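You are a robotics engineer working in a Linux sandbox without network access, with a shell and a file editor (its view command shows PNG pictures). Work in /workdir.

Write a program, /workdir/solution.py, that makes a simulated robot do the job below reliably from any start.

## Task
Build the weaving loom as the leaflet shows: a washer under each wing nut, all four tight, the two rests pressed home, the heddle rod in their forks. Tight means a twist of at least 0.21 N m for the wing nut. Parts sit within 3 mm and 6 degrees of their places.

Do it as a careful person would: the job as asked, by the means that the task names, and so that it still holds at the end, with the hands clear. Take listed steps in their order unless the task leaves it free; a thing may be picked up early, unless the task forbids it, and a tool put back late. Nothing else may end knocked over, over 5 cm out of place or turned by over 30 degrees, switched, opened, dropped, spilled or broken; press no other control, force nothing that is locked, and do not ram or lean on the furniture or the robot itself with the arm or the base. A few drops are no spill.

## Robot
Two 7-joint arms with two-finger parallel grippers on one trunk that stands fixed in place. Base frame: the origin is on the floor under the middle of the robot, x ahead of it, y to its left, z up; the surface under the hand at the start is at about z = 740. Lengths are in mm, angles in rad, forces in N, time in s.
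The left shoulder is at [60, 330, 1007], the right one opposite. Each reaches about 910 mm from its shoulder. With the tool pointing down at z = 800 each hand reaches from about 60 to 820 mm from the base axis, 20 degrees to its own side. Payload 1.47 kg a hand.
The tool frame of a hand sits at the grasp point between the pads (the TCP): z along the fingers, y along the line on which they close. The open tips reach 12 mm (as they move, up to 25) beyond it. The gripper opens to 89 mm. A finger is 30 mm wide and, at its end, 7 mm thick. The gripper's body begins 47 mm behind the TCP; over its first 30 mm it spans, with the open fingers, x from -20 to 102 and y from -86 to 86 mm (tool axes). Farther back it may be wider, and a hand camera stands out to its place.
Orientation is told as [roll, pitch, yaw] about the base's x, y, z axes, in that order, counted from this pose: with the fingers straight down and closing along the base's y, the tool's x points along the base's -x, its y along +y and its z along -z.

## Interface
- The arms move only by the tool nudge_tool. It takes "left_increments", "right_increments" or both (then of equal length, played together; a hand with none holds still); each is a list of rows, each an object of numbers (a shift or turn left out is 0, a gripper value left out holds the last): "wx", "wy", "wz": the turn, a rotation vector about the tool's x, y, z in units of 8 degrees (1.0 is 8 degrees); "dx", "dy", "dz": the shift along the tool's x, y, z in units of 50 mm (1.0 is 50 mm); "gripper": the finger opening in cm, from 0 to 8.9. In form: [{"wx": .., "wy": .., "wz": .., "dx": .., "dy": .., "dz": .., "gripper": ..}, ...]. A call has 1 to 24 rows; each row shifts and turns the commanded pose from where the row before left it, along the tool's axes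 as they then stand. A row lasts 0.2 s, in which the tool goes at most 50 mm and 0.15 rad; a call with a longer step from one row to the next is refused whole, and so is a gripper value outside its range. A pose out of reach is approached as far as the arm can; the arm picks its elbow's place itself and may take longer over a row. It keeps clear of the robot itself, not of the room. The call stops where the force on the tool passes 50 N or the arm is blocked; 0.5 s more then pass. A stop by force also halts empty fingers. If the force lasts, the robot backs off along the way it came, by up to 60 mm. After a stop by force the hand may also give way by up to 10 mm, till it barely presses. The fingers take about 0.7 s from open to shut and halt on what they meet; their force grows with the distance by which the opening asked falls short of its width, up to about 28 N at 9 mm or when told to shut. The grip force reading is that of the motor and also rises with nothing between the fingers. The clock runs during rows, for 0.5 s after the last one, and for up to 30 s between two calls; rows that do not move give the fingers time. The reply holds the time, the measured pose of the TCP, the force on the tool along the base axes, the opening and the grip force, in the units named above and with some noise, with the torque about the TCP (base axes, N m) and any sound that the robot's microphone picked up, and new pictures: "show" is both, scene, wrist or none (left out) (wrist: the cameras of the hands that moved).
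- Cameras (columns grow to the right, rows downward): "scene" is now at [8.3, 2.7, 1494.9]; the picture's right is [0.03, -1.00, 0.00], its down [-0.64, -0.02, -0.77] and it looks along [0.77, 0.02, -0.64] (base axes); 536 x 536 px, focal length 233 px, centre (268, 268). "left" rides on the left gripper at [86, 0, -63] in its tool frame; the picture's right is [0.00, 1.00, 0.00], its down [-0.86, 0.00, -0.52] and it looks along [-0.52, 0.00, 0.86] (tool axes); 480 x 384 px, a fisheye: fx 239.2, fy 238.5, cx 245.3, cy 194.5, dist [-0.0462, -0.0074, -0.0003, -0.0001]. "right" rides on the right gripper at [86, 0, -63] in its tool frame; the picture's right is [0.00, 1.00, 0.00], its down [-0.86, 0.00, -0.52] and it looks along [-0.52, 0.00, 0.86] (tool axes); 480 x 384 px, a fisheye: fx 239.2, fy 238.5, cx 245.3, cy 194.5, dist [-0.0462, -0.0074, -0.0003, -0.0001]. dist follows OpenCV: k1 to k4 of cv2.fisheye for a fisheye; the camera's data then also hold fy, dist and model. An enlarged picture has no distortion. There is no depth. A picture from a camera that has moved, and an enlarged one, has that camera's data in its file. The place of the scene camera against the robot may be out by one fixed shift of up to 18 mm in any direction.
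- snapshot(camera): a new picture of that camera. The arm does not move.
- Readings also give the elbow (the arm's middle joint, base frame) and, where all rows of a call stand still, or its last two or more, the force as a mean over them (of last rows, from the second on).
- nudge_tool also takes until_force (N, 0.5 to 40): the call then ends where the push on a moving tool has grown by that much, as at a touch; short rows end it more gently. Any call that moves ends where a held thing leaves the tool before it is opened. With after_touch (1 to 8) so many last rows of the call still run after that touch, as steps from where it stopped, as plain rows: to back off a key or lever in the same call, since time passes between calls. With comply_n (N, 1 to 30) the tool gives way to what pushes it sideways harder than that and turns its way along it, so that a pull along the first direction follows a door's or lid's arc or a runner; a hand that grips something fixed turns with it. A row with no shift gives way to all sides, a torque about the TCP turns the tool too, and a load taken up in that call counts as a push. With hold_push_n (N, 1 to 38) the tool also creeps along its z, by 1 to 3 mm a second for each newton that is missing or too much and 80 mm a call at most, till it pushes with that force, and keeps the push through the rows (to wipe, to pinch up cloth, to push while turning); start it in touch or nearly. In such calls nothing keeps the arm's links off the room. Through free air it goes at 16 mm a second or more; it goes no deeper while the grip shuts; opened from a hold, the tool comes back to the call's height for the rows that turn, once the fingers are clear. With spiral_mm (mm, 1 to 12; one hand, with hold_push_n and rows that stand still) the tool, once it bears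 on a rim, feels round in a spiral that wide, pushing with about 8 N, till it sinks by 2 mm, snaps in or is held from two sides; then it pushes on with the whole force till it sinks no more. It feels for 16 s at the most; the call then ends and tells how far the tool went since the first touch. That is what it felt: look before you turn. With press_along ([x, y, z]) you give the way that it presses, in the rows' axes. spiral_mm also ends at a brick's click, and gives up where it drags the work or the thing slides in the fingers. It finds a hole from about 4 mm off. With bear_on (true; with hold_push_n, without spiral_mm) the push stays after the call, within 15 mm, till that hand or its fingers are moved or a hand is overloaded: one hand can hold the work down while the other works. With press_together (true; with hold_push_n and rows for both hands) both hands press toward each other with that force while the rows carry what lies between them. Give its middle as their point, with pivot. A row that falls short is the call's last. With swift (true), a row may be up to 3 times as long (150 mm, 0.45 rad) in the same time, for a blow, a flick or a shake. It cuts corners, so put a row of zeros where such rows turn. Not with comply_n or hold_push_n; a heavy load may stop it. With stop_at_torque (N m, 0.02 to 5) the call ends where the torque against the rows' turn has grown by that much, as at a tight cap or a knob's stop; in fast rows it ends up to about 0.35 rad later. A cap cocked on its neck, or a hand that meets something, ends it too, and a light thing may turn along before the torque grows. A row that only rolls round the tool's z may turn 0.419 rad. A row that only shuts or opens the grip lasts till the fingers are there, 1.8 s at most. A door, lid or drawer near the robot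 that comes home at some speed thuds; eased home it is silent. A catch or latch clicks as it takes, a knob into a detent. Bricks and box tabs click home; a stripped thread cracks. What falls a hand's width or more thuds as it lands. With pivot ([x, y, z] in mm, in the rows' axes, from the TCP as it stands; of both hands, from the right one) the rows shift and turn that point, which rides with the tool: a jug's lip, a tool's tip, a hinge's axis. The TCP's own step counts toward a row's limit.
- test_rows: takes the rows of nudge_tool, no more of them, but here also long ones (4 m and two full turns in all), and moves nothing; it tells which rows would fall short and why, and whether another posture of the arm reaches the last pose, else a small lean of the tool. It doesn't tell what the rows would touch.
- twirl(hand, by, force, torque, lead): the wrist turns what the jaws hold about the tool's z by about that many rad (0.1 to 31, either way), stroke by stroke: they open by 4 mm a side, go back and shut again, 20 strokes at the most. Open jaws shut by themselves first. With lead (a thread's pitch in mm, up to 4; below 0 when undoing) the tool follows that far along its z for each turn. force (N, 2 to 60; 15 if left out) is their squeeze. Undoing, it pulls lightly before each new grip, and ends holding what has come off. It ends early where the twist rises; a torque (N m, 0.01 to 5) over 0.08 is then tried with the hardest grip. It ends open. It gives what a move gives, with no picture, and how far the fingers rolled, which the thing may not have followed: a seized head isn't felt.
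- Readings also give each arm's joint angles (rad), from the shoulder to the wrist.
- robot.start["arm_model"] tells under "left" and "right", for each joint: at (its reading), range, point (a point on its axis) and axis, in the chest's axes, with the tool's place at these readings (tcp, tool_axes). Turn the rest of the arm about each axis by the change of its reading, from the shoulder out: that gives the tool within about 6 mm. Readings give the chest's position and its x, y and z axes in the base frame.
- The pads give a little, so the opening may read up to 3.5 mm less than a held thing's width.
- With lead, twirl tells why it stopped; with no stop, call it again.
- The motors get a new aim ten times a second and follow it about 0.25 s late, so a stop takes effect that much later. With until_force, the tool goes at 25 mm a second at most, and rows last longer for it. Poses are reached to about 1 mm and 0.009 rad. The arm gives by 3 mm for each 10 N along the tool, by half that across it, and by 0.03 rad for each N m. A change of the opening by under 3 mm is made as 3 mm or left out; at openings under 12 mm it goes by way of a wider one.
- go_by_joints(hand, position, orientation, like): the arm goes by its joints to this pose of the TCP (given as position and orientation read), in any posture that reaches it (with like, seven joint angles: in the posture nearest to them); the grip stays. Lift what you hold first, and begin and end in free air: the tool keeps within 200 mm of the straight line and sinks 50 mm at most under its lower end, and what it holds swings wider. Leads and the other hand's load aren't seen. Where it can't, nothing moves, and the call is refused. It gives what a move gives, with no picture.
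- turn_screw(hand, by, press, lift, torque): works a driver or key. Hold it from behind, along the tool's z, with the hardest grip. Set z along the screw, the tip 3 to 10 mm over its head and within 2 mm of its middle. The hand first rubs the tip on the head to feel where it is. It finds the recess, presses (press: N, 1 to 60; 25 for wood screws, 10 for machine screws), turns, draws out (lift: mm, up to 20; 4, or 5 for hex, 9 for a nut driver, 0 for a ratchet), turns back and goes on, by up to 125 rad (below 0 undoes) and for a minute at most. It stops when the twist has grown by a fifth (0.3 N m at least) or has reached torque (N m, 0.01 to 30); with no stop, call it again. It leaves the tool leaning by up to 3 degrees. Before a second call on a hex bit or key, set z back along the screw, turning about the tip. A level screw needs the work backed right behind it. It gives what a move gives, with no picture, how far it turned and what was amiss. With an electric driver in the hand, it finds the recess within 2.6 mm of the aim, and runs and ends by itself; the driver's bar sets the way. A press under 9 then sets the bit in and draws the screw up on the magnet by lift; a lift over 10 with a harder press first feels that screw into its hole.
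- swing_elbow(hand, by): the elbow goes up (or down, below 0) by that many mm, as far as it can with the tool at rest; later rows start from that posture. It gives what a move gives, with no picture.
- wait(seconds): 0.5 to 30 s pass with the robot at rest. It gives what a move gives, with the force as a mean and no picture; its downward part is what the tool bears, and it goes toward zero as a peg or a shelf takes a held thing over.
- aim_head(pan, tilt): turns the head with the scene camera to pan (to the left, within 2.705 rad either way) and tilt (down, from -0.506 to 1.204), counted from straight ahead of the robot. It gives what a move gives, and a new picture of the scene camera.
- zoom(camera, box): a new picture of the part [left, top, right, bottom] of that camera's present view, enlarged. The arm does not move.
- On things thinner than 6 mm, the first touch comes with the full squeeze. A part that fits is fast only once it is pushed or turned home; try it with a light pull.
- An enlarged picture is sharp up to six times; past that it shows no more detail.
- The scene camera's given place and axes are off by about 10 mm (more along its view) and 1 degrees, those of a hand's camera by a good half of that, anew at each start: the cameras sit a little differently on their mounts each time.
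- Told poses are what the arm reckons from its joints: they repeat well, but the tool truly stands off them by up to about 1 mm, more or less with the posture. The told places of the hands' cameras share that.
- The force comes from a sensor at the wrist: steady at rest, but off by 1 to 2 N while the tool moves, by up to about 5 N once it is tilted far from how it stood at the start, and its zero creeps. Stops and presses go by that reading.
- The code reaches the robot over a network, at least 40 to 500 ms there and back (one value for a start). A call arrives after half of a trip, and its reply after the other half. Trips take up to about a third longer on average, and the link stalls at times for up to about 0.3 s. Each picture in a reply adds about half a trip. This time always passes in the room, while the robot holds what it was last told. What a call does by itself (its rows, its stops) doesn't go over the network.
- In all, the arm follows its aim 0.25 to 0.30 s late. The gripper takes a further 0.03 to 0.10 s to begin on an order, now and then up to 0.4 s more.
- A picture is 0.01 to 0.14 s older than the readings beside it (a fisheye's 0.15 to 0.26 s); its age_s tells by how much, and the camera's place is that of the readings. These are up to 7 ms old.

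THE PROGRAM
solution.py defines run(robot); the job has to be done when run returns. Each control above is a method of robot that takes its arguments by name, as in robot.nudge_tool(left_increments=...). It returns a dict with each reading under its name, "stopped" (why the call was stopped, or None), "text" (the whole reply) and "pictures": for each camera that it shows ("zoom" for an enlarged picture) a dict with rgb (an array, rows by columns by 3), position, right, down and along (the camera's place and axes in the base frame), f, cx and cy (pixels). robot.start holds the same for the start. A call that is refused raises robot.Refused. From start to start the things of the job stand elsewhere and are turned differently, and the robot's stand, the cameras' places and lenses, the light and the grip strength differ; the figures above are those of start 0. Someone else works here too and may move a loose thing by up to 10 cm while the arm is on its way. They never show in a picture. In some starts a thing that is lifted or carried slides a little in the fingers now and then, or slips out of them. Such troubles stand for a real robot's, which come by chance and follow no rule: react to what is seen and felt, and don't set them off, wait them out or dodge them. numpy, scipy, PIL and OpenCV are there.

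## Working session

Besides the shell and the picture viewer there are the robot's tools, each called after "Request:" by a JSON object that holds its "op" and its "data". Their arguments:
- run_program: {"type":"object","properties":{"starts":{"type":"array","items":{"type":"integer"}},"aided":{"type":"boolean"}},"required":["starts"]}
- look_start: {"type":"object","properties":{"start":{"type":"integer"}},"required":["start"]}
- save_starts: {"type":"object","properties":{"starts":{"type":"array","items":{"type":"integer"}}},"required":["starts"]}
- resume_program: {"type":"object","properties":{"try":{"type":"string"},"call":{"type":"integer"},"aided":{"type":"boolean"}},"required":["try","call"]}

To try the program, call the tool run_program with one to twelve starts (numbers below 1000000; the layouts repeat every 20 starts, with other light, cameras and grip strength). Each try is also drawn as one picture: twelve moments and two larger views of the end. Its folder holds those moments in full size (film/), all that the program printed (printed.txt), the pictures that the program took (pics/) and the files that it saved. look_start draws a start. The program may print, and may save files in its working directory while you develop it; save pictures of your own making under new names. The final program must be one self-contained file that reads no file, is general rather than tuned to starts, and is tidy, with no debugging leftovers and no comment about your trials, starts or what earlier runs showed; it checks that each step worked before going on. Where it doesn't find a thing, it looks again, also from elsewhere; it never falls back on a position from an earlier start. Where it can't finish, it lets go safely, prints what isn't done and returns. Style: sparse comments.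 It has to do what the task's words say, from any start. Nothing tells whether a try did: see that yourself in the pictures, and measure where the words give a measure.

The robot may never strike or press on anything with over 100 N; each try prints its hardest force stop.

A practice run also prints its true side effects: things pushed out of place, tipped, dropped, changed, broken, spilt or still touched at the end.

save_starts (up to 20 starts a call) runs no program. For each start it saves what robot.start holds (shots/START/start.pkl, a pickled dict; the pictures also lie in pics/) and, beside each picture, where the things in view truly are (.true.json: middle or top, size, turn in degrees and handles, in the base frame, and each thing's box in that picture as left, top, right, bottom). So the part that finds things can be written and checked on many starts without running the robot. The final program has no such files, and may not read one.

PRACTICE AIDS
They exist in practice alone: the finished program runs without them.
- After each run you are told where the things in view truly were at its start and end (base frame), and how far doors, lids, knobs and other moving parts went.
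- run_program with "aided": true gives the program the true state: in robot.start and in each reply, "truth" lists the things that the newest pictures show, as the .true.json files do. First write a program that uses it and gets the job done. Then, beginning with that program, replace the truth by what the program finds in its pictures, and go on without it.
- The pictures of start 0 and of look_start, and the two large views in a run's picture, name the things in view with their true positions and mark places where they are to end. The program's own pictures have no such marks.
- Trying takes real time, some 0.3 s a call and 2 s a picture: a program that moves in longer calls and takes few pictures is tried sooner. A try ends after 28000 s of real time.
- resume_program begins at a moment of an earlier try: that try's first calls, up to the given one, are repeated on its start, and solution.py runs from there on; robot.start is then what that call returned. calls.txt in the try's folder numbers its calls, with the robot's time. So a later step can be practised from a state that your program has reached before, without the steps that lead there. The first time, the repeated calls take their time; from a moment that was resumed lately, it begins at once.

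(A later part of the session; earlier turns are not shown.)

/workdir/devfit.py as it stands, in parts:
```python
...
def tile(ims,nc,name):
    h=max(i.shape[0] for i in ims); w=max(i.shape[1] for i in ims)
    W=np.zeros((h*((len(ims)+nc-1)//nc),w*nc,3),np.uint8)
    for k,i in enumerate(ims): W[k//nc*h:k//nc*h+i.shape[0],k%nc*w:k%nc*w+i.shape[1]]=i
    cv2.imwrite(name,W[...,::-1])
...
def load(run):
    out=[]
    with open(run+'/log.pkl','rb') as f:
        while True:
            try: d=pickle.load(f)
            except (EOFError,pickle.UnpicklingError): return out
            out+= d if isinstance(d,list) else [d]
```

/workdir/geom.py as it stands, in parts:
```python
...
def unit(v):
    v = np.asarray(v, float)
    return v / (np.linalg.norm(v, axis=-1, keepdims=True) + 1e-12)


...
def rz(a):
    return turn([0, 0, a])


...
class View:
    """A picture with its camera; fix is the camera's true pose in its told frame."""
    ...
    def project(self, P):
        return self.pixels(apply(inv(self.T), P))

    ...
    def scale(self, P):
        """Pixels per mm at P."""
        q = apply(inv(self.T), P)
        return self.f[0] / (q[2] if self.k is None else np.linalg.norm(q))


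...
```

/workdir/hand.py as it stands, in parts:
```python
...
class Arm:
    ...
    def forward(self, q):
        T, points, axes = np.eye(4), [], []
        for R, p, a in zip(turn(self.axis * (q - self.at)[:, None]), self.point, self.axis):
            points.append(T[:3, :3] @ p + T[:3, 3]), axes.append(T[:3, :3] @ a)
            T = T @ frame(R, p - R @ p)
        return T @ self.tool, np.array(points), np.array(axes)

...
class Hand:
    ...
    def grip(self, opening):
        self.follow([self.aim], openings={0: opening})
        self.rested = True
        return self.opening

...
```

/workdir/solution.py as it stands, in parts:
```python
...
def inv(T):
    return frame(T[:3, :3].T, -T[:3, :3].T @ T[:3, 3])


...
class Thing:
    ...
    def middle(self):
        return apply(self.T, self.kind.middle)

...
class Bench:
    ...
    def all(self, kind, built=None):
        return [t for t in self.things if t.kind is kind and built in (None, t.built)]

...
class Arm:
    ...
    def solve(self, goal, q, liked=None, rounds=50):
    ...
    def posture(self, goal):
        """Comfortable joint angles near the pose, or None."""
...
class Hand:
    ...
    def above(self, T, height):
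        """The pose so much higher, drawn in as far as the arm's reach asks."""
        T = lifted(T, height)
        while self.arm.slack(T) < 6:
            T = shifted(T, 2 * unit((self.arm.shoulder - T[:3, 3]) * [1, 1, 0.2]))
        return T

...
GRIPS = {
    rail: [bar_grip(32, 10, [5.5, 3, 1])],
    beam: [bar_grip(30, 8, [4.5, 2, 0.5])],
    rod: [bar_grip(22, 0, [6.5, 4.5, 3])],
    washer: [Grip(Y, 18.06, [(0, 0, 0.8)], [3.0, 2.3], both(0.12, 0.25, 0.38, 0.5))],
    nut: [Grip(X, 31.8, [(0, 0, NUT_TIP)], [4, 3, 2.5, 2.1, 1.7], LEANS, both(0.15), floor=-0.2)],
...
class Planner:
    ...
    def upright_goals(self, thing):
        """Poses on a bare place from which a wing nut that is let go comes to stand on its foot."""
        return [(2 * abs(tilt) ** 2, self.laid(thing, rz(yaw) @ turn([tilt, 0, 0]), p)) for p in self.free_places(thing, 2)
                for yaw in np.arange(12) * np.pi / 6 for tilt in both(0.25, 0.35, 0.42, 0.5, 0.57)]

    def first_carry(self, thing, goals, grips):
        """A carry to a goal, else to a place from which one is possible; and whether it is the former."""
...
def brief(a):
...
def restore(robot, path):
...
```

View /workdir/runs/015_start110/film.png

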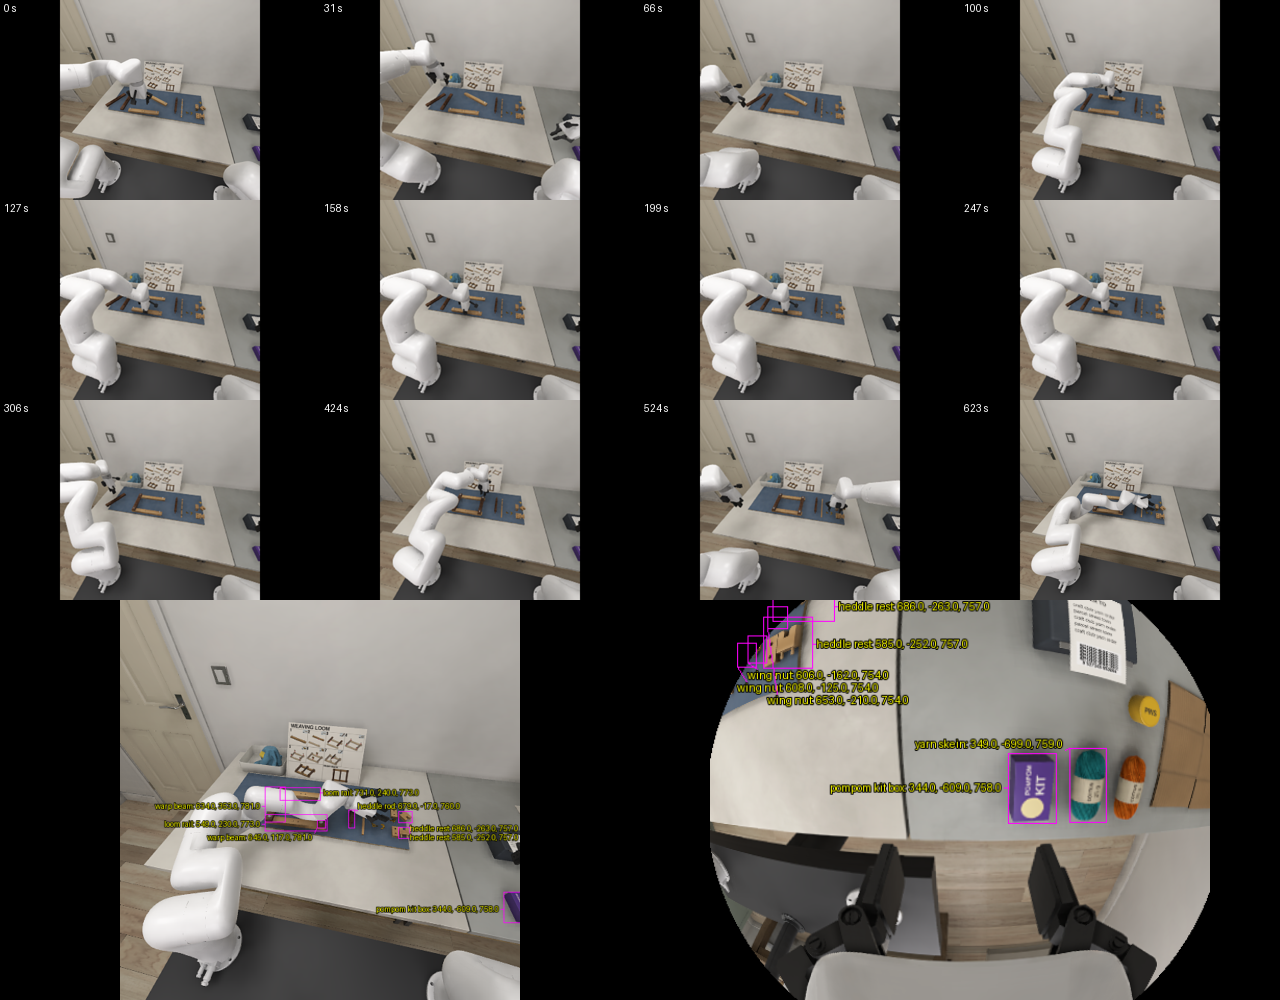

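```bash
cd /workdir && sed -i 's/| sed /| grep -v "None | \\(hardest\\|stops so far\\)" | sed /' lg && for n in 120 121 125; do echo "== $n"; ./lg 016_start$n 60 | grep -v "^ 0.0\|study\|stand_up\| fetch\| put <" | cut -c1-165; done
```

```text
== 120
 69.0 #51 inspect v28 r <wing nut [ 683.8 -234.9 758. ] yaw -54.3 tilt 116.3> d [-0.4 0.6 -0. -1.7 2.4 -7.5] met 0.76
 69.0 #52 inspect v29 r <wing nut [ 747. -234.6 756.2] yaw 128.2 tilt 98.5> d [ 0.5 0.1 0.2 -2.5 0.2 5.7] met 0.81
 69.0 #53 inspect v30 r <wing nut [ 738.5 -186.4 757.9] yaw 5.5 tilt 115.8> d [-0.3 0.8 0.2 0.4 1.4 -7. ] met 0.79
 76.1 #57 inspect v31 r <wing nut [ 626.9 -324.6 755.2] yaw 175.3 tilt 146.2> d [ -0.1 0.5 3.3 7.2 -21.5 3.6] met 0.71
 81.9 #61 inspect v32 r <rest [ 798.1 -128.2 757.3] yaw 155.1 tilt 90.4> d [-0.1 0.8 -0.4 1.4 0.6 -1.5] met 0.69
 88.7 #65 inspect v33 r <rest [ 754.7 -297.4 757.5] yaw -129.6 tilt 90.7> d [-0.1 0.8 0.4 -1.9 -1.5 6.7] met 0.75
 88.7 #65 SAVED studied
 88.7 #65 first_carry <wing nut [ 626.9 -324.6 755.2] yaw 175.3 tilt 146.2> -> (None False) 0.6s
 88.7 #65 TROUBLE there is no way to take a wing nut
 88.7 #65 first_carry <wing nut [ 683.8 -234.9 758. ] yaw -54.3 tilt 116.3> -> (None False) 4.0s
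 88.7 #65 TROUBLE there is no way to take a wing nut
 88.7 #65 first_carry <wing nut [ 738.5 -186.4 757.9] yaw 5.5 tilt 115.8> -> (<right c5.5 w32+14 p0/r0->p0 [369. 14. 749.]> False) 4.6s
 104.3 #69 inspect v34 r <wing nut [ 738.9 -185.3 758.7] yaw 7.5 tilt 115.4> d [ 0.6 -1.1 0.7 0.6 -0. -8.1] met 0.66
 104.3 #69 take <wing nut [ 738.9 -185.3 758.7] yaw 7.5 tilt 115.4> <right c1.8 w32+14 p-17/r4->p-17 [369. 14. 749.]>
 113.9 #74 lower -0.34 miss [-0.2 0.19] F [-0.1 -0.1 2.9] w 45.6
 115.3 #75 grip 0 12.8
 119.0 #77 first_carry <wing nut [ 738.9 -185.3 758.7] yaw 7.5 tilt 115.4> -> (<right c5.8 w32+14 p-17/r4->p-17 [369. 14. 750.]> False) 3.9s
 124.3 #79 inspect v35 r <wing nut [ 738. -183.2 757.9] yaw -59.4 tilt 115.7> d [ -0.7 -0.3 2.3 -4.5 102.4 56.8] met 0.70
 124.3 #79 first_carry <wing nut [ 738. -183.2 757.9] yaw -59.4 tilt 115.7> -> (<right c5.4 w32+14 p0/r-0->p0 [370. 13. 749.]> False) 2.8s
 133.2 #83 inspect v36 r <wing nut [ 738.1 -183.3 758.6] yaw -60.5 tilt 116.9> d [ 0.2 -0.6 -0.3 -2. 0. 4. ] met 0.79
 133.2 #83 take <wing nut [ 738.1 -183.3 758.6] yaw -60.5 tilt 116.9> <right c0.8 w32+14 p0/r-2->p1 [370. 13. 749.]>
 138.4 #85 lower -1.28 miss [-0.74 0.44] F [-0.4 0.1 1.5] w 45.6
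 140.1 #86 grip 0 32.0
 142.0 #88 regard v37 r w 32.0 [ 2.4 -0.2 16.9] yaw 91.0 tilt 65.1 d [-1.4 0.8 1.2 3.4 2.7 -1.5] met 0.91
 147.8 #92 regard v38 r w 32.0 [ 2.3 -0.3 17.1] yaw 90.6 tilt 65.2 d [-0.1 0.3 -0.1 0.2 -0.3 -1.2] met 0.84
 152.7 #94 ! nudge_tool row 7 (right hand): touch
 152.7 #94 lower -0.36 miss [ 0.68 -0.01] F [-0.4 0. 1. ] w 32.0
 156.0 #97 inspect v39 r <wing nut [371.1 13.1 749.7] yaw -36.4 tilt 115.4> d [ 0.2 -1.1 -0.3 0.5 0.7 8.1] met 0.80
 156.0 #97 first_carry <wing nut [371.1 13.1 749.7] yaw -36.4 tilt 115.4> -> (<left c3.1 w32+14 p67/r4->p-24 [376. -33. 743.]> True) 0.3s
 168.3 #103 inspect v40 l <wing nut [370.9 14.1 749. ] yaw -34.1 tilt 115.1> d [ -0.7 0.4 0.9 0.6 1.1 -11.5] met 0.68
 168.3 #103 take <wing nut [370.9 14.1 749. ] yaw -34.1 tilt 115.1> <left c2.2 w32+14 p67/r-2->p-24 [376. -33. 743.]>
 175.9 #107 lower -0.43 miss [-0.07 -0.62] F [-0.6 0.6 2.2] w 46.0
 177.6 #108 grip 0 32.0
 179.6 #110 regard v41 l w 32.0 [-3.5 -0.5 30.4] yaw -95.8 tilt 132.1 d [ 0.6 0.3 -0.8 -0.5 -4. 10.8] met 0.89
 187.6 #114 regard v42 l w 32.0 [-3.9 -0.4 30.8] yaw -96.1 tilt 131.9 d [-0.1 0.6 0. -0.4 0.6 1.4] met 0.95
 192.2 #116 lower -0.15 miss [0.71 0.28] F [-0.1 0.4 2.2] w 32.0
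 195.5 #119 inspect v43 l <wing nut [377.1 -35.1 740. ] yaw 22.1 tilt 0.4> d [ -0.4 -1.1 -2.4 41.5 2.4 -13. ] met 0.69
 195.5 #119 STOOD <wing nut [377.1 -35.1 740. ] yaw 22.1 tilt 0.4>
 195.5 #119 first_carry <wing nut [ 747. -234.6 756.2] yaw 128.2 tilt 98.5> -> (<right c3.9 w32+14 p39/r-5->p-26 [415. 124. 744.]> True) 0.4s
 205.4 #125 inspect v44 r <wing nut [ 747.6 -234. 756.1] yaw 128.1 tilt 97.3> d [ 0.1 0.2 -0.8 2.1 -0.3 2.6] met 0.60
 205.4 #125 take <wing nut [ 747.6 -234. 756.1] yaw 128.1 tilt 97.3> <right c2.5 w32+14 p39/r-4->p-25 [415. 124. 744.]>
 215.6 #131 ! nudge_tool row 10 (right hand): touch
 215.6 #131 lower -0.22 miss [ 0.71 -0.06] F [-0.4 -0.2 0.4] w 45.6
 217.2 #132 grip 0 31.2
 219.2 #134 regard v45 r w 31.2 [-1.4 -1.7 28.6] yaw -93.3 tilt 120.5 d [ 1.7 0.5 -0.6 -1.5 -15.6 -13.6] met 0.91
 226.8 #138 regard v46 r w 31.2 [-1.2 -1.8 28.4] yaw -93.0 tilt 120.6 d [ 0.1 -0.3 -0.1 0.3 -0.3 -1.7] met 0.88
 232.2 #141 ! nudge_tool row 5 (right hand): touch
 232.2 #141 lower 4.08 miss [-0.11 -0.01] F [-0.2 0.3 0.6] w 31.2
 232.2 #141 TROUBLE something is in the way of the wing nut
 235.4 #143 END real 694 cpu 44
== 121
 66.5 #51 inspect v28 r <wing nut [ 570.1 -114.7 758. ] yaw 130.9 tilt 116.3> d [-0.3 2.3 1.9 -0.8 -7.5 23.3] met 0.70
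 66.5 #52 inspect v29 r <wing nut [ 537.2 -172. 758.9] yaw -20.5 tilt 112.3> d [-0.2 0.5 0.4 -1.6 3.6 -5.5] met 0.65
 73.3 #56 inspect v30 r <wing nut [ 587. -204.1 758. ] yaw -41.4 tilt 116.1> d [-0.2 0.7 -0.4 -3.1 2.6 -8.2] met 0.75
 78.0 #60 inspect v31 r <wing nut [ 495.5 -166.8 756.1] yaw 16.2 tilt 97.0> d [ 0.6 0.5 0.1 9.8 -5.2 2.3] met 0.49
 84.5 #64 inspect v32 r <rest [ 728.6 -285.3 754.8] yaw 69.5 tilt 90.3> d [-1. 0.1 -0.4 0.4 0.7 1.2] met 0.64
 90.6 #68 inspect v33 r <rest [ 721.1 -149.8 757.4] yaw -160.1 tilt 90.6> d [-0. -0.2 0.2 -2.2 -0.3 -1.1] met 0.72
 90.6 #68 SAVED studied
 90.6 #68 first_carry <wing nut [ 495.5 -166.8 756.1] yaw 16.2 tilt 97.0> -> (<right c1.9 w32+14 p0/r2->p68 [368. -82. 743.]> True) 1.3s
 98.2 #72 inspect v34 r <wing nut [ 495.1 -166.3 756.1] yaw 16.3 tilt 98.2> d [-0.2 -0.1 0.7 -2.1 -0.2 -0.1] met 0.72
 98.2 #72 take <wing nut [ 495.1 -166.3 756.1] yaw 16.3 tilt 98.2> <right c0.9 w32+14 p0/r2->p70 [368. -82. 743.]>
 103.6 #74 ! nudge_tool row 10 (right hand): touch
 103.6 #74 lower -1.63 miss [-0.28 -0.12] F [ 0.1 -0.1 0.6] w 45.5
 105.2 #75 grip 0 32.0
 107.1 #77 regard v35 r w 32.0 [-24.3 -0.5 19.1] yaw 90.7 tilt 80.9 d [ -0.7 1.1 -0.3 -2. 3.6 -17.4] met 0.83
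 114.2 #81 regard v36 r w 32.0 [-24.1 -0.5 18.9] yaw 90.2 tilt 80.9 d [ 0. -0.2 0.2 0.1 -0.6 -0.9] met 0.89
 118.4 #83 ! nudge_tool row 6 (right hand): touch
 118.4 #83 lower 2.05 miss [0.8 0.04] F [-0.4 -0.1 0.5] w 32.0
 121.5 #86 inspect v37 r <wing nut [368.7 -82.2 740. ] yaw 63.0 tilt 0.4> d [ 0.1 2.9 -4.8 50. -1.8 5.5] met 0.46
 121.5 #86 STOOD <wing nut [368.7 -82.2 740. ] yaw 63.0 tilt 0.4>
 121.5 #86 first_carry <wing nut [ 537.2 -172. 758.9] yaw -20.5 tilt 112.3> -> (<left c4.0 w32+14 p62/r5->p-25 [326. 17. 743.]> True) 1.0s
 134.7 #92 inspect v38 l <wing nut [ 536.1 -172.3 758.2] yaw -16.6 tilt 116.1> d [ -0.9 1.1 -0.3 -6.8 -1. -14. ] met 0.69
 134.7 #92 take <wing nut [ 536.1 -172.3 758.2] yaw -16.6 tilt 116.1> <left c3.3 w32+5 p67/r2->p-25 [326. 17. 743.]>
 141.8 #96 ! nudge_tool row 10 (left hand): touch
 141.8 #96 lower 1.19 miss [0.49 0.13] F [ 0.5 -0.2 -0.8] w 37.7
 142.9 #97 grip 0 32.0
 144.8 #99 regard v39 l w 32.0 [-5.7 -0. 32.4] yaw -85.4 tilt 130.3 d [ -0.1 1.4 0.1 -0.3 1. -11.4] met 0.94
 147.5 #100 ! nudge_tool row 7 (left hand): the held thing left the tool
 147.5 #100 TROUBLE the left hand was stopped: row 7 (left hand): the held thing left the tool
 150.8 #102 first_carry <wing nut [ 570.1 -114.7 758. ] yaw 130.9 tilt 116.3> -> (<left c2.9 w32+14 p63/r1->p-25 [326. 16. 743.]> True) 0.2s
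 159.1 #105 inspect v40 l <wing nut [ 569.4 -115.3 758. ] yaw 130.9 tilt 116.2> d [ 0.1 -0.4 0.8 0.2 0.6 -0.8] met 0.67
 159.1 #105 take <wing nut [ 569.4 -115.3 758. ] yaw 130.9 tilt 116.2> <left c1.9 w32+14 p63/r-0->p-25 [326. 16. 743.]>
 165.3 #108 lower -0.56 miss [-0.12 0.67] F [-0.5 1.1 2.1] w 46.0
 166.6 #109 grip 0 32.0
 168.4 #111 regard v41 l w 32.0 [-3.4 -0. 30.2] yaw -89.2 tilt 127.0 d [ 0.3 1.6 0.1 0.5 -0.5 -3.2] met 0.96
 176.5 #115 regard v42 l w 32.0 [-3.3 -0. 30.1] yaw -89.5 tilt 127.2 d [-0. -0.1 -0. 0.2 0.2 1.1] met 0.91
 182.0 #118 lower -0.47 miss [ 0.16 -0.67] F [-0.6 1. 2.9] w 32.0
 185.1 #121 inspect v43 l <wing nut [327.7 12.9 740.1] yaw 28.8 tilt 0.4> d [-0.2 -1.7 -3.3 49.7 -0.7 -2.3] met 0.73
 185.1 #121 STOOD <wing nut [327.7 12.9 740.1] yaw 28.8 tilt 0.4>
 185.1 #121 first_carry <wing nut [ 587. -204.1 758. ] yaw -41.4 tilt 116.1> -> (None False) 4.1s
 185.1 #121 TROUBLE there is no way to take a wing nut
 185.1 #121 END real 562 cpu 33
== 125
 69.6 #51 inspect v28 r <wing nut [ 561.2 -216.4 758. ] yaw 78.3 tilt 116.4> d [ 0.7 0.4 1.1 -0.6 -3. 5.4] met 0.76
 69.6 #52 inspect v29 r <wing nut [ 627.3 -231.2 758.9] yaw 3.2 tilt 116.4> d [ -0.7 -2.8 0.9 -36.4 1.5 -7.8] met 0.67
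 76.6 #56 inspect v30 r <wing nut [ 751. -245.5 757.9] yaw -61.8 tilt 116.0> d [ -0.5 0.2 -1. -8.3 -0.8 -10.3] met 0.70
 76.6 #57 inspect v31 r <rest [ 771.6 -305.1 757.3] yaw -32.8 tilt 90.5> d [-0.5 0.6 -0.6 0.8 -0.3 1.3] met 0.67
 76.6 #58 inspect v32 r <rest [ 720.4 -202.5 757.2] yaw 25.4 tilt 90.3> d [-1.1 0.7 0.4 0.4 -0.4 2.8] met 0.62
 83.4 #62 inspect v33 r <wing nut [ 671.1 -302. 756.3] yaw -15.9 tilt 100.0> d [-0.5 -0.1 -0.2 -8.1 -3.1 1.6] met 0.70
 83.4 #62 SAVED studied
 83.4 #62 first_carry <wing nut [ 561.2 -216.4 758. ] yaw 78.3 tilt 116.4> -> (<left c2.9 w32+14 p67/r-1->p-25 [416. -84. 743.]> True) 0.5s
 89.3 #66 Traceback (most recent call last):
 orientation=Rot.from_matrix(goal[:3, :3] @ DOWN).as_euler('xyz').tolist())
Refused: it found no way there; nothing moved
 89.3 #66 END real 241 cpu 22
```

```bash
cd /workdir && for n in 122 127 128 129; do echo "== $n"; ./lg 016_start$n 60 | sed -n '/SAVED studied/,$p' | grep -v "^ 0.0\|study\|stand_up\| fetch\| put <\|orientation=\|Traceback" | cut -c1-150; done
```

```text
== 122
 90.7 #65 SAVED studied
 90.7 #65 first_carry <wing nut [ 506.6 -230.3 756.1] yaw 164.3 tilt 98.0> -> (<right c3.3 w32+14 p0/r-4->p69 [406. 17. 743.]> True) 0.5s
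 97.9 #69 inspect v34 r <wing nut [ 508. -229.4 756.2] yaw 162.8 tilt 98.7> d [-1.1 0.3 -1.2 -0.8 2.2 2.8] met 0.48
 97.9 #69 take <wing nut [ 508. -229.4 756.2] yaw 162.8 tilt 98.7> <right c2.5 w32+14 p0/r-5->p70 [406. 17. 743.]>
 108.0 #75 ! nudge_tool row 10 (right hand): touch
 108.0 #75 lower 0.33 miss [0.91 0.51] F [-0.2 0.2 0.7] w 45.5
 109.2 #76 grip 0 32.0
 111.2 #78 regard v35 r w 32.0 [-22.9 0.2 20.3] yaw 89.9 tilt 80.5 d [-0.3 -0.2 0.8 -1.3 -2.3 12.6] met 0.77
Refused: it found no way there; nothing moved
 113.4 #80 END real 314 cpu 22
== 127
 111.1 #64 SAVED studied
 111.1 #64 first_carry <wing nut [ 671.7 -278.7 747.3] yaw 80.6 tilt 88.9> -> (None False) 0.3s
 111.1 #64 TROUBLE there is no way to take a wing nut
 111.1 #64 first_carry <wing nut [ 713. -231.9 757.9] yaw 94.2 tilt 116.0> -> (<right c5.3 w32+14 p0/r-1->p0 [407. -73. 749.]> False) 3.7s
 122.5 #68 inspect v35 r <wing nut [ 713. -231.7 757.9] yaw 94.1 tilt 115.6> d [ 0.2 0. -0. 0.6 -0. 0.7] met 0.64
 122.5 #68 take <wing nut [ 713. -231.7 757.9] yaw 94.1 tilt 115.6> <right c0.6 w32+14 p0/r-0->p0 [407. -73. 749.]>
 128.8 #70 lower -0.90 miss [0.32 0.14] F [-0.3 -0.4 0.4] w 45.5
 130.8 #71 grip 0 32.0
 133.0 #73 regard v36 r w 32.0 [-1.1 -0.3 16.4] yaw -90.7 tilt 65.0 d [ 0.6 0.8 -0.9 0.8 -1.4 -0.1] met 0.92
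 140.0 #77 regard v37 r w 32.0 [-1. -0.3 16.4] yaw -91.0 tilt 64.9 d [-0. -0. -0.1 -0.2 -0.5 0.1] met 0.94
 145.5 #79 ! nudge_tool row 7 (right hand): touch
 145.5 #79 lower 0.07 miss [ 0.75 -0.02] F [-0.5 -0.1 0.5] w 32.0
 149.3 #82 inspect v38 r <wing nut [407.5 -73. 748.9] yaw 145.7 tilt 115.8> d [ 0.4 -0.1 0.5 -0.2 -0.5 1.3] met 0.71
 149.3 #82 first_carry <wing nut [407.5 -73. 748.9] yaw 145.7 tilt 115.8> -> (<left c2.9 w32+14 p67/r0->p-25 [365. -82. 743.]> True) 0.3s
 161.8 #88 inspect v39 l <wing nut [407.1 -74.2 749. ] yaw 146.1 tilt 116.9> d [-0.4 -0.6 1.1 -1.8 -0.4 -0.7] met 0.63
 161.8 #88 take <wing nut [407.1 -74.2 749. ] yaw 146.1 tilt 116.9> <left c2.0 w32+14 p67/r-0->p-26 [365. -82. 743.]>
 173.7 #94 ! nudge_tool row 10 (left hand): touch
 173.7 #94 lower -0.11 miss [0.22 0.57] F [0.1 0.3 0.9] w 45.9
 175.4 #95 grip 0 32.0
 177.6 #97 regard v40 l w 32.0 [-2.7 0.1 30.8] yaw -89.9 tilt 131.6 d [-0.7 0.8 -1.7 2.8 0.5 0.6] met 0.85
 187.0 #101 regard v41 l w 32.0 [-3. 0.1 31. ] yaw -91.2 tilt 131.4 d [ 0. 0.3 0.1 -0.4 0.3 3.7] met 0.94
 192.8 #103 ! nudge_tool row 7 (left hand): touch
 192.8 #103 lower 0.09 miss [ 0.4 -0.31] F [0.1 0. 0.6] w 32.0
 196.6 #106 inspect v42 l <wing nut [365. -83. 740.] yaw 26.4 tilt 0.4> d [-0.2 0.8 -2.8 41.6 0.6 -6.8] met 0.76
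 196.6 #106 STOOD <wing nut [365. -83. 740.] yaw 26.4 tilt 0.4>
 196.6 #106 first_carry <wing nut [ 736.8 -189.4 758. ] yaw 54.4 tilt 116.3> -> (<right c3.2 w32+14 p57/r-0->p-26 [ 407. -177. 744.]> True) 1.1s
 213.3 #112 inspect v43 r <wing nut [ 737.3 -189.2 758. ] yaw 54.2 tilt 116.4> d [ 0.5 0.1 -0.3 -0.1 -0.3 1.2] met 0.72
 213.3 #112 take <wing nut [ 737.3 -189.2 758. ] yaw 54.2 tilt 116.4> <right c2.0 w32+14 p57/r1->p-26 [ 407. -177. 744.]>
 221.9 #116 lower 0.76 miss [-0.41 -0.49] F [-0.5 -0.3 0.2] w 45.5
 223.9 #117 grip 0 32.0
 226.1 #119 regard v44 r w 32.0 [-4.3 -0.3 30.1] yaw -93.4 tilt 124.7 d [-0.3 1.8 0.1 6.1 -3. 6.2] met 0.79
 235.7 #123 regard v45 r w 32.0 [-3.2 -0.4 29.5] yaw -89.8 tilt 121.9 d [ -0.1 -1.2 -0.5 -4.8 0.8 -10.5] met 0.94
 241.4 #125 ! nudge_tool row 7 (right hand): touch
 241.4 #125 lower 0.57 miss [ 0.43 -0.46] F [0. 0.1 0.7] w 32.0
 245.2 #128 inspect v46 r <wing nut [ 407.2 -177.8 740. ] yaw 116.0 tilt 0.1> d [-0.4 2.6 -3.7 56.7 1.8 -6.6] met 0.67
 245.2 #128 STOOD <wing nut [ 407.2 -177.8 740. ] yaw 116.0 tilt 0.1>
 245.2 #128 first_carry <wing nut [ 749.6 -108.4 756.5] yaw 149.2 tilt 101.1> -> (<right c2.3 w32+14 p-0/r-3->p72 [ 326. -231. 743.]> True) 1.5s
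 255.5 #132 inspect v47 r <wing nut [ 747.8 -107.6 756.1] yaw 150.1 tilt 98.4> d [ 1.9 0.2 0.3 4.2 -4.2 14.5] met 0.71
 255.5 #132 take <wing nut [ 747.8 -107.6 756.1] yaw 150.1 tilt 98.4> <right c2.4 w32+14 p-0/r-3->p70 [ 326. -231. 743.]>
 267.6 #138 lower -1.21 miss [ 0.27 -0.28] F [-0.2 -0.4 1.6] w 45.5
 269.6 #139 grip 0 32.0
 271.8 #141 regard v48 r w 32.0 [-24.5 -0.5 19. ] yaw 93.7 tilt 80.9 d [-0. 0.8 -1.1 -0.4 3.5 16.7] met 0.86
Refused: it found no way there; nothing moved
 274.8 #143 END real 790 cpu 37
== 128
 96.3 #66 SAVED studied
 96.3 #66 first_carry <wing nut [ 513.1 -437. 747.2] yaw 38.9 tilt 89.6> -> (None False) 0.3s
 96.3 #66 TROUBLE there is no way to take a wing nut
 96.3 #66 first_carry <wing nut [ 607.3 -377.7 758. ] yaw 171.4 tilt 116.1> -> (<right c2.9 w32+14 p67/r0->p-25 [408. -80. 743.]> True) 0.9s
 107.0 #70 inspect v35 r <wing nut [ 606.5 -377.2 758.4] yaw 170.4 tilt 114.7> d [ 0.9 -0.2 -0.6 2.5 -1.2 6.4] met 0.74
 107.0 #70 take <wing nut [ 606.5 -377.2 758.4] yaw 170.4 tilt 114.7> <right c2.2 w32+14 p67/r4->p-24 [408. -80. 743.]>
 115.5 #74 ! nudge_tool row 10 (right hand): touch
 115.5 #74 lower 0.17 miss [0.15 0.46] F [-0.1 -0.1 0.5] w 45.6
 116.6 #75 grip 0 32.0
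 118.5 #77 regard v36 r w 32.0 [-5.5 0. 30.2] yaw -91.4 tilt 131.7 d [-0.3 0.7 1.7 -0.9 -0.2 3.5] met 0.90
 126.7 #81 regard v37 r w 32.0 [-5. -0. 29.8] yaw -84.8 tilt 131.5 d [ 0.1 -0.6 -0.1 -0.4 0.7 -16.6] met 0.96
 130.8 #83 ! nudge_tool row 5 (right hand): touch
 130.8 #83 lower 1.88 miss [ 0.1 -0.31] F [0.2 0.1 0.3] w 32.0
 134.1 #86 inspect v38 r <wing nut [409.3 -78.8 740. ] yaw 87.3 tilt 0.1> d [ 1.2 1.3 -4.7 42.2 1.4 -4.6] met 0.69
 134.1 #86 STOOD <wing nut [409.3 -78.8 740. ] yaw 87.3 tilt 0.1>
 134.1 #86 first_carry <wing nut [ 688.1 -330.4 756.1] yaw -73.4 tilt 98.3> -> (<right c6.3 w32+5 p17/r2->p17 [318. -85. 747.]> False) 10.0s
 151.2 #90 inspect v39 r <wing nut [ 687.9 -328.6 756.3] yaw -71.7 tilt 98.3> d [ -1.8 -0.3 0.3 0. 0.2 -22.3] met 0.62
 151.2 #90 take <wing nut [ 687.9 -328.6 756.3] yaw -71.7 tilt 98.3> <right c2.4 w32+14 p-0/r6->p0 [318. -85. 747.]>
 161.6 #96 lower -0.98 miss [-0.33 0.36] F [0.1 0.1 0. ] w 45.6
 163.2 #97 grip 0 32.0
 165.1 #99 regard v40 r w 32.0 [-14.1 0.2 20.1] yaw 89.5 tilt 80.8 d [-0.2 0.7 -1.2 -1.2 0.7 -6.7] met 0.81
 170.6 #103 regard v41 r w 32.0 [-14.1 0.3 20.2] yaw 87.1 tilt 80.8 d [ 0.1 0. -0.1 0.4 -3.4 -6.2] met 0.83
 176.5 #106 ! nudge_tool row 7 (right hand): touch
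 176.5 #106 lower -0.50 miss [-0.26 -0.16] F [ 0.1 -0.1 0.1] w 32.0
 179.8 #109 inspect v42 r <wing nut [318.2 -83.8 747.2] yaw -49.3 tilt 98.5> d [ -1.4 -0.8 1.1 -1. 4.9 -15.6] met 0.67
 179.8 #109 first_carry <wing nut [318.2 -83.8 747.2] yaw -49.3 tilt 98.5> -> (<right c2.6 w32+14 p0/r3->p70 [328. -82. 743.]> True) 0.1s
 182.1 #111 inspect v43 r <wing nut [318.2 -83.8 747.2] yaw -49.4 tilt 98.4> d [ 0. 0. -0. 0.1 0.2 0.4] met 0.69
 182.1 #111 take <wing nut [318.2 -83.8 747.2] yaw -49.4 tilt 98.4> <right c2.1 w32+14 p0/r2->p70 [328. -82. 743.]>
 187.7 #113 ! nudge_tool row 10 (right hand): touch
 187.7 #113 lower -1.21 miss [0.08 0.02] F [0.1 0. 0.9] w 45.6
 189.6 #114 grip 0 32.0
 191.5 #116 regard v44 r w 32.0 [-25.5 0.1 18.9] yaw 87.1 tilt 80.2 d [ -0. 0.8 -1.7 -2.2 -2.3 -19. ] met 0.87
 200.1 #120 regard v45 r w 32.0 [-25.5 0.1 18.9] yaw 87.8 tilt 80.5 d [ 0. -0. -0. 0.4 0.9 1.5] met 0.90
 205.0 #122 ! nudge_tool row 7 (right hand): touch
 205.0 #122 lower -0.35 miss [-0.2 -0.44] F [0. 0.3 0.4] w 32.0
 208.2 #125 inspect v46 r <wing nut [328.5 -82.7 740. ] yaw 64.8 tilt 0.3> d [-0.1 1.2 -2.9 49.8 -2.2 8. ] met 0.46
 208.2 #125 STOOD <wing nut [328.5 -82.7 740. ] yaw 64.8 tilt 0.3>
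 208.2 #125 first_carry <wing nut [ 738.8 -348.4 758. ] yaw -23.9 tilt 116.2> -> (<right c5.4 w32+14 p0/r0->p0 [411. 166. 749.]> False) 3.2s
 218.8 #129 inspect v47 r <wing nut [ 738.5 -347.6 758.1] yaw -25.2 tilt 115.7> d [-0.7 -0.4 0.5 0.8 0.4 4.3] met 0.72
 218.8 #129 take <wing nut [ 738.5 -347.6 758.1] yaw -25.2 tilt 115.7> <right c0.7 w32+14 p0/r-2->p-0 [411. 166. 749.]>
 228.6 #135 lower -1.28 miss [ 0.7 -0.51] F [-0.8 0.1 3. ] w 46.4
 229.7 #136 grip 0 32.0
 231.6 #138 regard v48 r w 32.0 [-12.7 -0.2 16.9] yaw 90.0 tilt 64.9 d [ 0.9 1. -1.2 1. 1.6 -3. ] met 0.81
 237.1 #142 regard v49 r w 32.0 [-12.9 -0.2 17.1] yaw 90.3 tilt 65.1 d [-0. 0.3 -0.1 0.3 0.2 0.8] met 0.81
 242.1 #144 ! nudge_tool row 7 (right hand): touch
 242.1 #144 lower -0.21 miss [0.49 0.55] F [-0.1 -0.2 0.9] w 32.0
 245.3 #147 inspect v50 r <wing nut [410.8 166.8 749.2] yaw 51.9 tilt 115.2> d [ 0.1 -0.9 0.8 2.1 -0.1 5.7] met 0.77
 245.3 #147 first_carry <wing nut [410.8 166.8 749.2] yaw 51.9 tilt 115.2> -> (<right c3.1 w32+14 p67/r3->p-24 [403. 173. 743.]> True) 0.5s
 254.7 #151 inspect v51 r <wing nut [412.1 166. 750.1] yaw 54.8 tilt 116.4> d [ 0.1 -0.1 -1.8 -2.2 1.1 -13.8] met 0.63
 254.7 #151 take <wing nut [412.1 166. 750.1] yaw 54.8 tilt 116.4> <right c2.2 w32+14 p67/r-5->p-25 [403. 173. 743.]>
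 260.2 #153 ! nudge_tool row 10 (right hand): touch
 260.2 #153 lower 0.33 miss [-0.16 -0.52] F [0.1 0. 1.2] w 45.6
 261.3 #154 grip 0 32.0
 263.2 #156 regard v52 r w 32.0 [-4.3 -0.1 29.3] yaw -86.4 tilt 132.2 d [-0.6 -0.3 0.7 2.9 0.3 -8.9] met 0.85
Refused: it found no way there; nothing moved
 265.3 #158 END real 774 cpu 45
== 129
 85.3 #62 SAVED studied
 85.3 #62 first_carry <wing nut [ 646.2 -285. 758. ] yaw 179.5 tilt 116.1> -> (<right c7.1 w32+5 p0/r0->p-0 [461. -75. 749.]> False) 4.8s
 96.3 #66 inspect v34 r <wing nut [ 646.1 -284.4 757.9] yaw 179.5 tilt 115.5> d [ 0.1 0.3 -0.6 1.2 0.5 -0.8] met 0.64
 96.3 #66 take <wing nut [ 646.1 -284.4 757.9] yaw 179.5 tilt 115.5> <right c2.0 w32+5 p-0/r-0->p1 [461. -75. 749.]>
 106.9 #72 lower -0.81 miss [0.11 0.72] F [-0.2 0. 1.6] w 37.7
 108.8 #73 grip 0 31.8
 111.5 #75 regard v35 r w 31.8 [-3.3 -0.1 16.5] yaw -90.5 tilt 65.3 d [-0.5 0. 1.3 1.4 -0.5 0.6] met 0.95
 117.2 #79 regard v36 r w 31.8 [-3.5 -0.1 16.6] yaw -90.5 tilt 65.0 d [ 0. 0.1 0.3 -0.6 -0.2 0.3] met 1.00
 121.8 #81 ! nudge_tool row 7 (right hand): touch
 121.8 #81 lower -0.65 miss [ 0.19 -0.09] F [0. 0.1 0.1] w 31.8
 125.1 #84 inspect v37 r <wing nut [461.4 -73.9 748.9] yaw 127.8 tilt 115.7> d [ 0.8 -0.2 -1.1 0.9 -0.1 -0.3] met 0.71
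 125.1 #84 first_carry <wing nut [461.4 -73.9 748.9] yaw 127.8 tilt 115.7> -> (<left c2.9 w32+14 p67/r0->p-25 [417. -83. 743.]> True) 0.2s
 137.4 #90 inspect v38 l <wing nut [459.7 -74.9 749.8] yaw 129.5 tilt 116.4> d [ 0.2 -1.7 1.4 -1.3 0.4 -7.6] met 0.70
 137.4 #90 take <wing nut [459.7 -74.9 749.8] yaw 129.5 tilt 116.4> <left c2.2 w32+14 p67/r-4->p-25 [417. -83. 743.]>
 147.6 #96 ! nudge_tool row 10 (left hand): touch
 147.6 #96 lower -0.07 miss [ 0.31 -0.54] F [-0.4 -0.5 -0.8] w 45.9
 148.9 #97 grip 0 0.0
 152.2 #99 first_carry <wing nut [459.7 -74.9 749.8] yaw 129.5 tilt 116.4> -> (<left c2.6 w32+14 p67/r-4->p-25 [417. -83. 743.]> True) 0.3s
 153.8 #101 inspect v39 l <wing nut [462.4 -55.5 747.2] yaw 146.7 tilt 99.2> d [ 13.1 9.5 -11.3 32.8 -26.4 -15.3] met 0.43
 153.8 #101 take <wing nut [462.4 -55.5 747.2] yaw 146.7 tilt 99.2> <left c2.8 w32+14 p57/r-3->p-18 [417. -83. 743.]>
 162.5 #106 lower -0.35 miss [ 0.05 -0.52] F [-0.9 0.2 0.9] w 45.1
 163.9 #107 grip 0 8.1
 167.1 #109 first_carry <wing nut [462.4 -55.5 747.2] yaw 146.7 tilt 99.2> -> (<left c3.0 w32+14 p48/r-2->p-22 [417. -83. 743.]> True) 0.9s
 169.6 #111 inspect v40 l <wing nut [462.4 -55.5 747.2] yaw 146.7 tilt 99.2> d [0. 0. 0. 0. 0. 0.] met 0.39
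 169.6 #111 TROUBLE a wing nut is not where it was
 169.6 #111 first_carry <wing nut [ 655. -212.5 757.9] yaw 120.6 tilt 116.0> -> (<right c3.1 w32+14 p57/r1->p-26 [ 339. -127. 744.]> True) 0.4s
 181.8 #117 inspect v41 r <wing nut [ 655.5 -211.9 758. ] yaw 120.5 tilt 116.2> d [ 0.2 0.3 -0.7 -0.5 0. 0.3] met 0.66
 181.8 #117 take <wing nut [ 655.5 -211.9 758. ] yaw 120.5 tilt 116.2> <right c2.1 w32+14 p63/r1->p-21 [ 339. -127. 744.]>
 192.1 #123 ! nudge_tool row 10 (right hand): touch
 192.1 #123 lower -0.13 miss [ 0.43 -0.9 ] F [0.7 0.3 0.9] w 45.5
 193.4 #124 grip 0 31.8
 195.4 #126 regard v42 r w 31.8 [-3.9 0. 28.9] yaw -89.4 tilt 127.4 d [-0.3 0.7 0.9 1.1 0.6 -1.3] met 0.93
Refused: it found no way there; nothing moved
 197.5 #128 END real 553 cpu 32
```

```bash
cd /workdir
cat > t_arm.py <<'EOF'
from devview import *
import pickle
s=pickle.load(open('shots/0/start.pkl','rb'))
print(np.round(s['arm_model']['left']['range'],2).tolist())
ims=[]
for n in (0,3,7):
    s=pickle.load(open(f'shots/{n}/start.pkl','rb'))
    v=View(s['pictures']['scene']); im=cv2.resize(v.rgb,None,fx=2,fy=2,interpolation=cv2.INTER_CUBIC)
    for name in ('left','right'):
        h=Hand(None,s,name); T,P,A=h.arm.forward(h.joints)
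        if n==0 and name=='left': print(P.round(1),A.round(2),T.round(2))
        w=P[5]; f=unit(A[4]*np.sign(A[4]@(w-P[3]))); z=T[:3,2]
        top=T[:3,3]+z*((w-T[:3,3])@z)
        S=[(w,46),(w-50*A[5],45),(w+15*A[5],45),(w-90*f-35*A[5],50),(w-180*f,48),(w-260*f,52),(P[3],60),(P[3]+55*A[3],55),(top,45),(top+60*z,45),(top+120*z,45)]
        for c,r in S:
            uv=v.project(c); cv2.circle(im,tuple(int(a) for a in uv*2),int(2*r*v.scale(c)),(255,0,0),1)
    ims.append(im[250:900,:])
tile(ims[:2],1,'tmp/v.png')
EOF
python3 t_arm.py
```

```text
[[-3.05, 3.05], [-2.02, 2.06], [-3.05, 3.05], [-0.05, 3.16], [-3.05, 3.05], [-1.66, 3.11], [-3.05, 3.05]]
[[  59.9  329.9 1007. ]
 [  59.9  329.9 1007. ]
 [  14.8  368.4 1293.9]
 [  60.6  345.  1304.3]
 [ 371.9  182.5 1306.4]
 [ 371.9  182.5 1306.4]
 [ 438.9  146.3 1209.5]] [[ 0.    0.   -1.  ]
 [ 0.65  0.76  0.  ]
 [ 0.15 -0.13 -0.98]
 [ 0.46  0.89 -0.05]
 [-0.86  0.46  0.21]
 [ 0.47  0.88 -0.  ]
 [ 0.    0.    1.  ]] [[  -1.      0.     -0.    438.82]
 [   0.      1.     -0.    145.74]
 [   0.     -0.     -1.   1059.74]
 [   0.      0.      0.      1.  ]]
```

View /workdir/tmp/v.png

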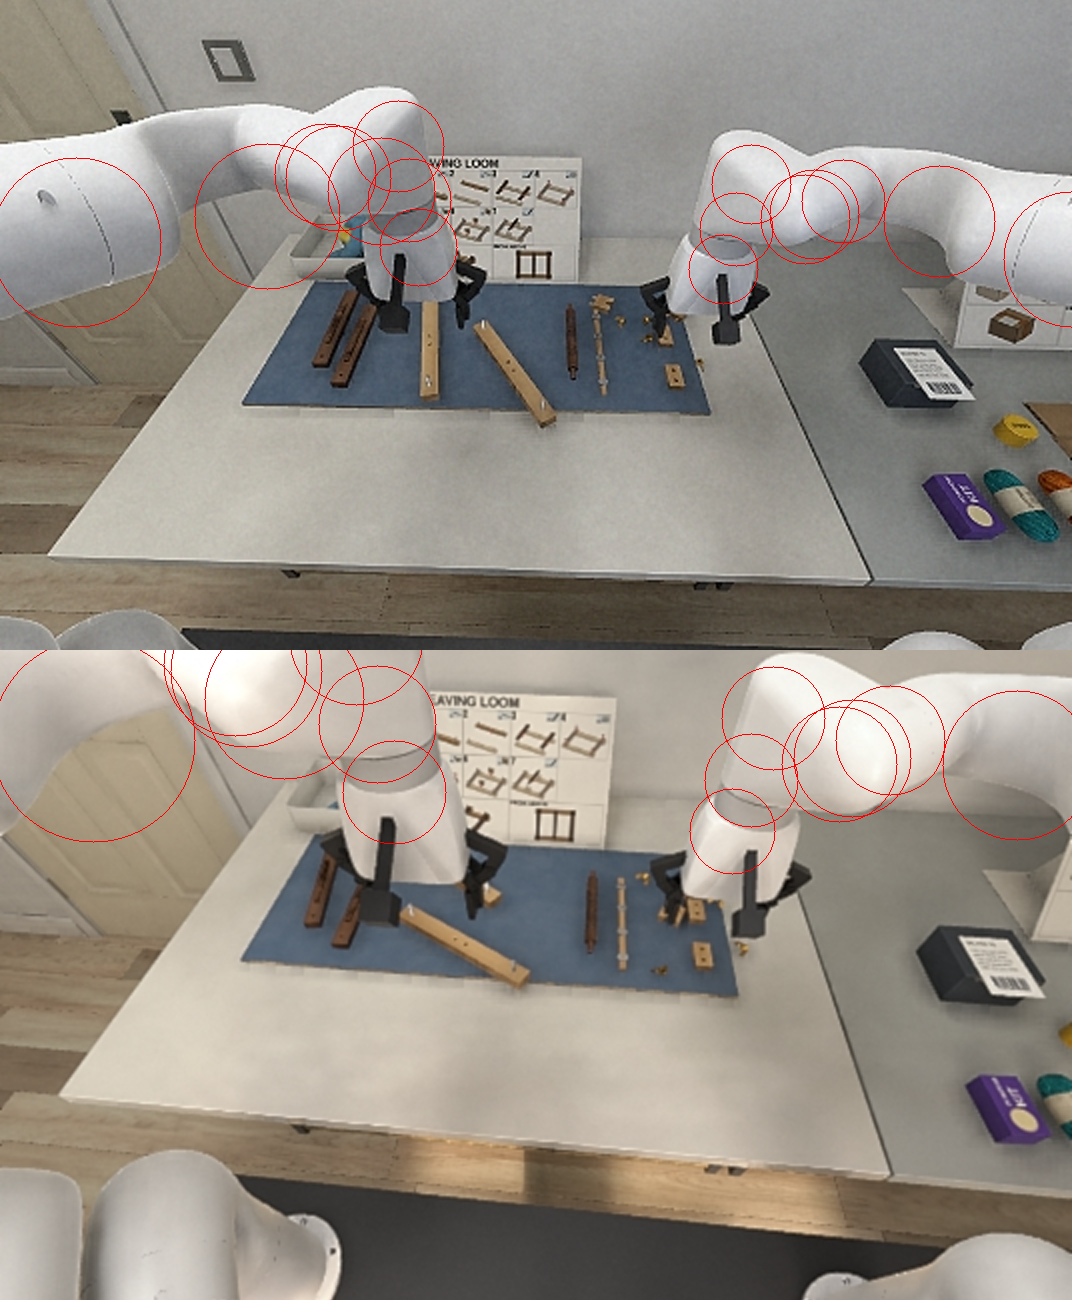

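```bash
cd /workdir && cat > t_ref.py <<'EOF'
import os,sys,pickle,types
os.chdir('tmp'); src=open('../runs/016_start125/solution.py').read(); exec(src); os.chdir('..')
def judge(h,q0,q1):
    Ts=np.array([h.arm.forward(q)[0] for q in np.linspace(q0,q1,30)]); p=Ts[:,:3,3]; a,b=p[0],p[-1]
    t=np.clip((p-a)@(b-a)/max((b-a)@(b-a),1e-6),0,1); dev=np.linalg.norm(p-a-t[:,None]*(b-a),axis=1).max()
    return f'dev {dev:.0f} sink {min(a[2],b[2])-p[:,2].min():.0f} q0 {np.round(q0,1)} q1 {np.round(q1,1)}'
class R:
    start={}
for n,idx in ((125,0),(122,0),(127,3),(123,1),(129,1),(120,3),(121,0),(128,1)):
    j=restore(R,f'runs/016_start{n}/state_studied.pkl')
    th=sorted(j.bench.all(nut),key=lambda t:t.middle[0])[idx]
    c,fin=j.planner.first_carry(th,j.planner.upright_goals(th),GRIPS[nut]); h=c.hand
    q0=h.joints; q1=h.arm.solve(h.above(c.tool,130),h.arm.posture(c.tool)); e=c.goal@inv(c.grasp); q2=h.arm.solve(h.above(e,130),h.arm.posture(e))
    print(n,brief(c)); print('  to pick',judge(h,q0,q1)); print('  to place',judge(h,q1,q2))
EOF
python3 t_ref.py
```

```text
125 <left c2.9 w32+14 p67/r-1->p-25 [416. -84. 743.]>
  to pick dev 199 sink 0 q0 [-0.1 -0.4 -0.4  2.4 -0.1  1.  -0.4] q1 [ 0.9  0.6  0.1  1.7 -1.8  0.8  2.2]
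  to place dev 100 sink 10 q0 [ 0.9  0.6  0.1  1.7 -1.8  0.8  2.2] q1 [ 0.8  0.8  0.1  1.1 -0.2  1.7 -0.1]
122 <right c3.3 w32+14 p0/r-4->p69 [406.  17. 743.]>
  to pick dev 2 sink 0 q0 [ 0.3 -0.  -0.   2.5 -0.   0.7  0.2] q1 [ 0.9 -0.1 -0.7  2.3 -0.1  0.8  2.1]
  to place dev 214 sink 198 q0 [ 0.9 -0.1 -0.7  2.3 -0.1  0.8  2.1] q1 [-0.8  1.1  1.3  2.2  0.3  0.8 -1.9]
127 <right c2.2 w32+14 p-0/r-3->p72 [367. -81. 743.]>
  to pick dev 46 sink 0 q0 [ 0.2  0.2 -0.1  2.1  0.   0.8  0.1] q1 [ 0.5  1.  -0.4  0.8  0.3  1.4  2.3]
  to place dev 134 sink 125 q0 [ 0.5  1.  -0.4  0.8  0.3  1.4  2.3] q1 [-0.6  0.9  1.1  1.9  0.3  1.6 -2.2]
123 <left c3.7 w32+14 p48/r-5->p-25 [417.  17. 743.]>
  to pick dev 187 sink 0 q0 [-0.1 -0.4 -0.4  2.4 -0.1  1.  -0.4] q1 [ 0.4  1.1  0.7  1.1 -0.1  0.4 -0.8]
  to place dev 63 sink 44 q0 [ 0.4  1.1  0.7  1.1 -0.1  0.4 -0.8] q1 [ 0.6  0.5  0.2  1.6 -0.2  1.5 -0.2]
129 <right c3.1 w32+14 p57/r1->p-26 [459. -77. 744.]>
  to pick dev 52 sink 0 q0 [ 0.   0.7 -0.1  1.4  0.1  1.  -0.1] q1 [ 0.9  0.3 -0.8  2.2  2.1  0.5 -2.3]
  to place dev 109 sink 12 q0 [ 0.9  0.3 -0.8  2.2  2.1  0.5 -2.3] q1 [ 0.5  0.5  0.1  1.5 -0.   1.6  0.1]
120 <right c3.8 w32+14 p39/r-5->p-26 [377.  24. 744.]>
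  to pick dev 32 sink 21 q0 [ 0.1  0.7 -0.1  1.4  0.   1.1  0. ] q1 [-0.7  0.7  0.9  1.8 -0.1  0.3 -0.5]
  to place dev 83 sink 50 q0 [-0.7  0.7  0.9  1.8 -0.1  0.3 -0.5] q1 [ 0.7  0.5  0.2  1.5 -0.2  1.6 -0.1]
121 <right c1.9 w32+14 p0/r2->p68 [368. -82. 743.]>
  to pick dev 18 sink 0 q0 [ 0.3  0.7 -0.1  1.5  0.   1.   0.3] q1 [-0.   0.   0.4  2.2 -0.   0.9 -1.4]
  to place dev 71 sink 69 q0 [-0.   0.   0.4  2.2 -0.   0.9 -1.4] q1 [-0.7  0.8  1.1  1.9  0.2  1.5 -2.2]
128 <right c2.9 w32+14 p67/r0->p-25 [408. -80. 743.]>
  to pick dev 43 sink 36 q0 [ 0.1  0.4 -0.1  1.9  0.1  0.9 -0.1] q1 [-1.   0.8  0.7  1.7  0.7  1.3 -2.2]
  to place dev 46 sink 30 q0 [-1.   0.8  0.7  1.7  0.7  1.3 -2.2] q1 [0.4 0.3 0.1 1.9 0.2 1.4 0.4]
```

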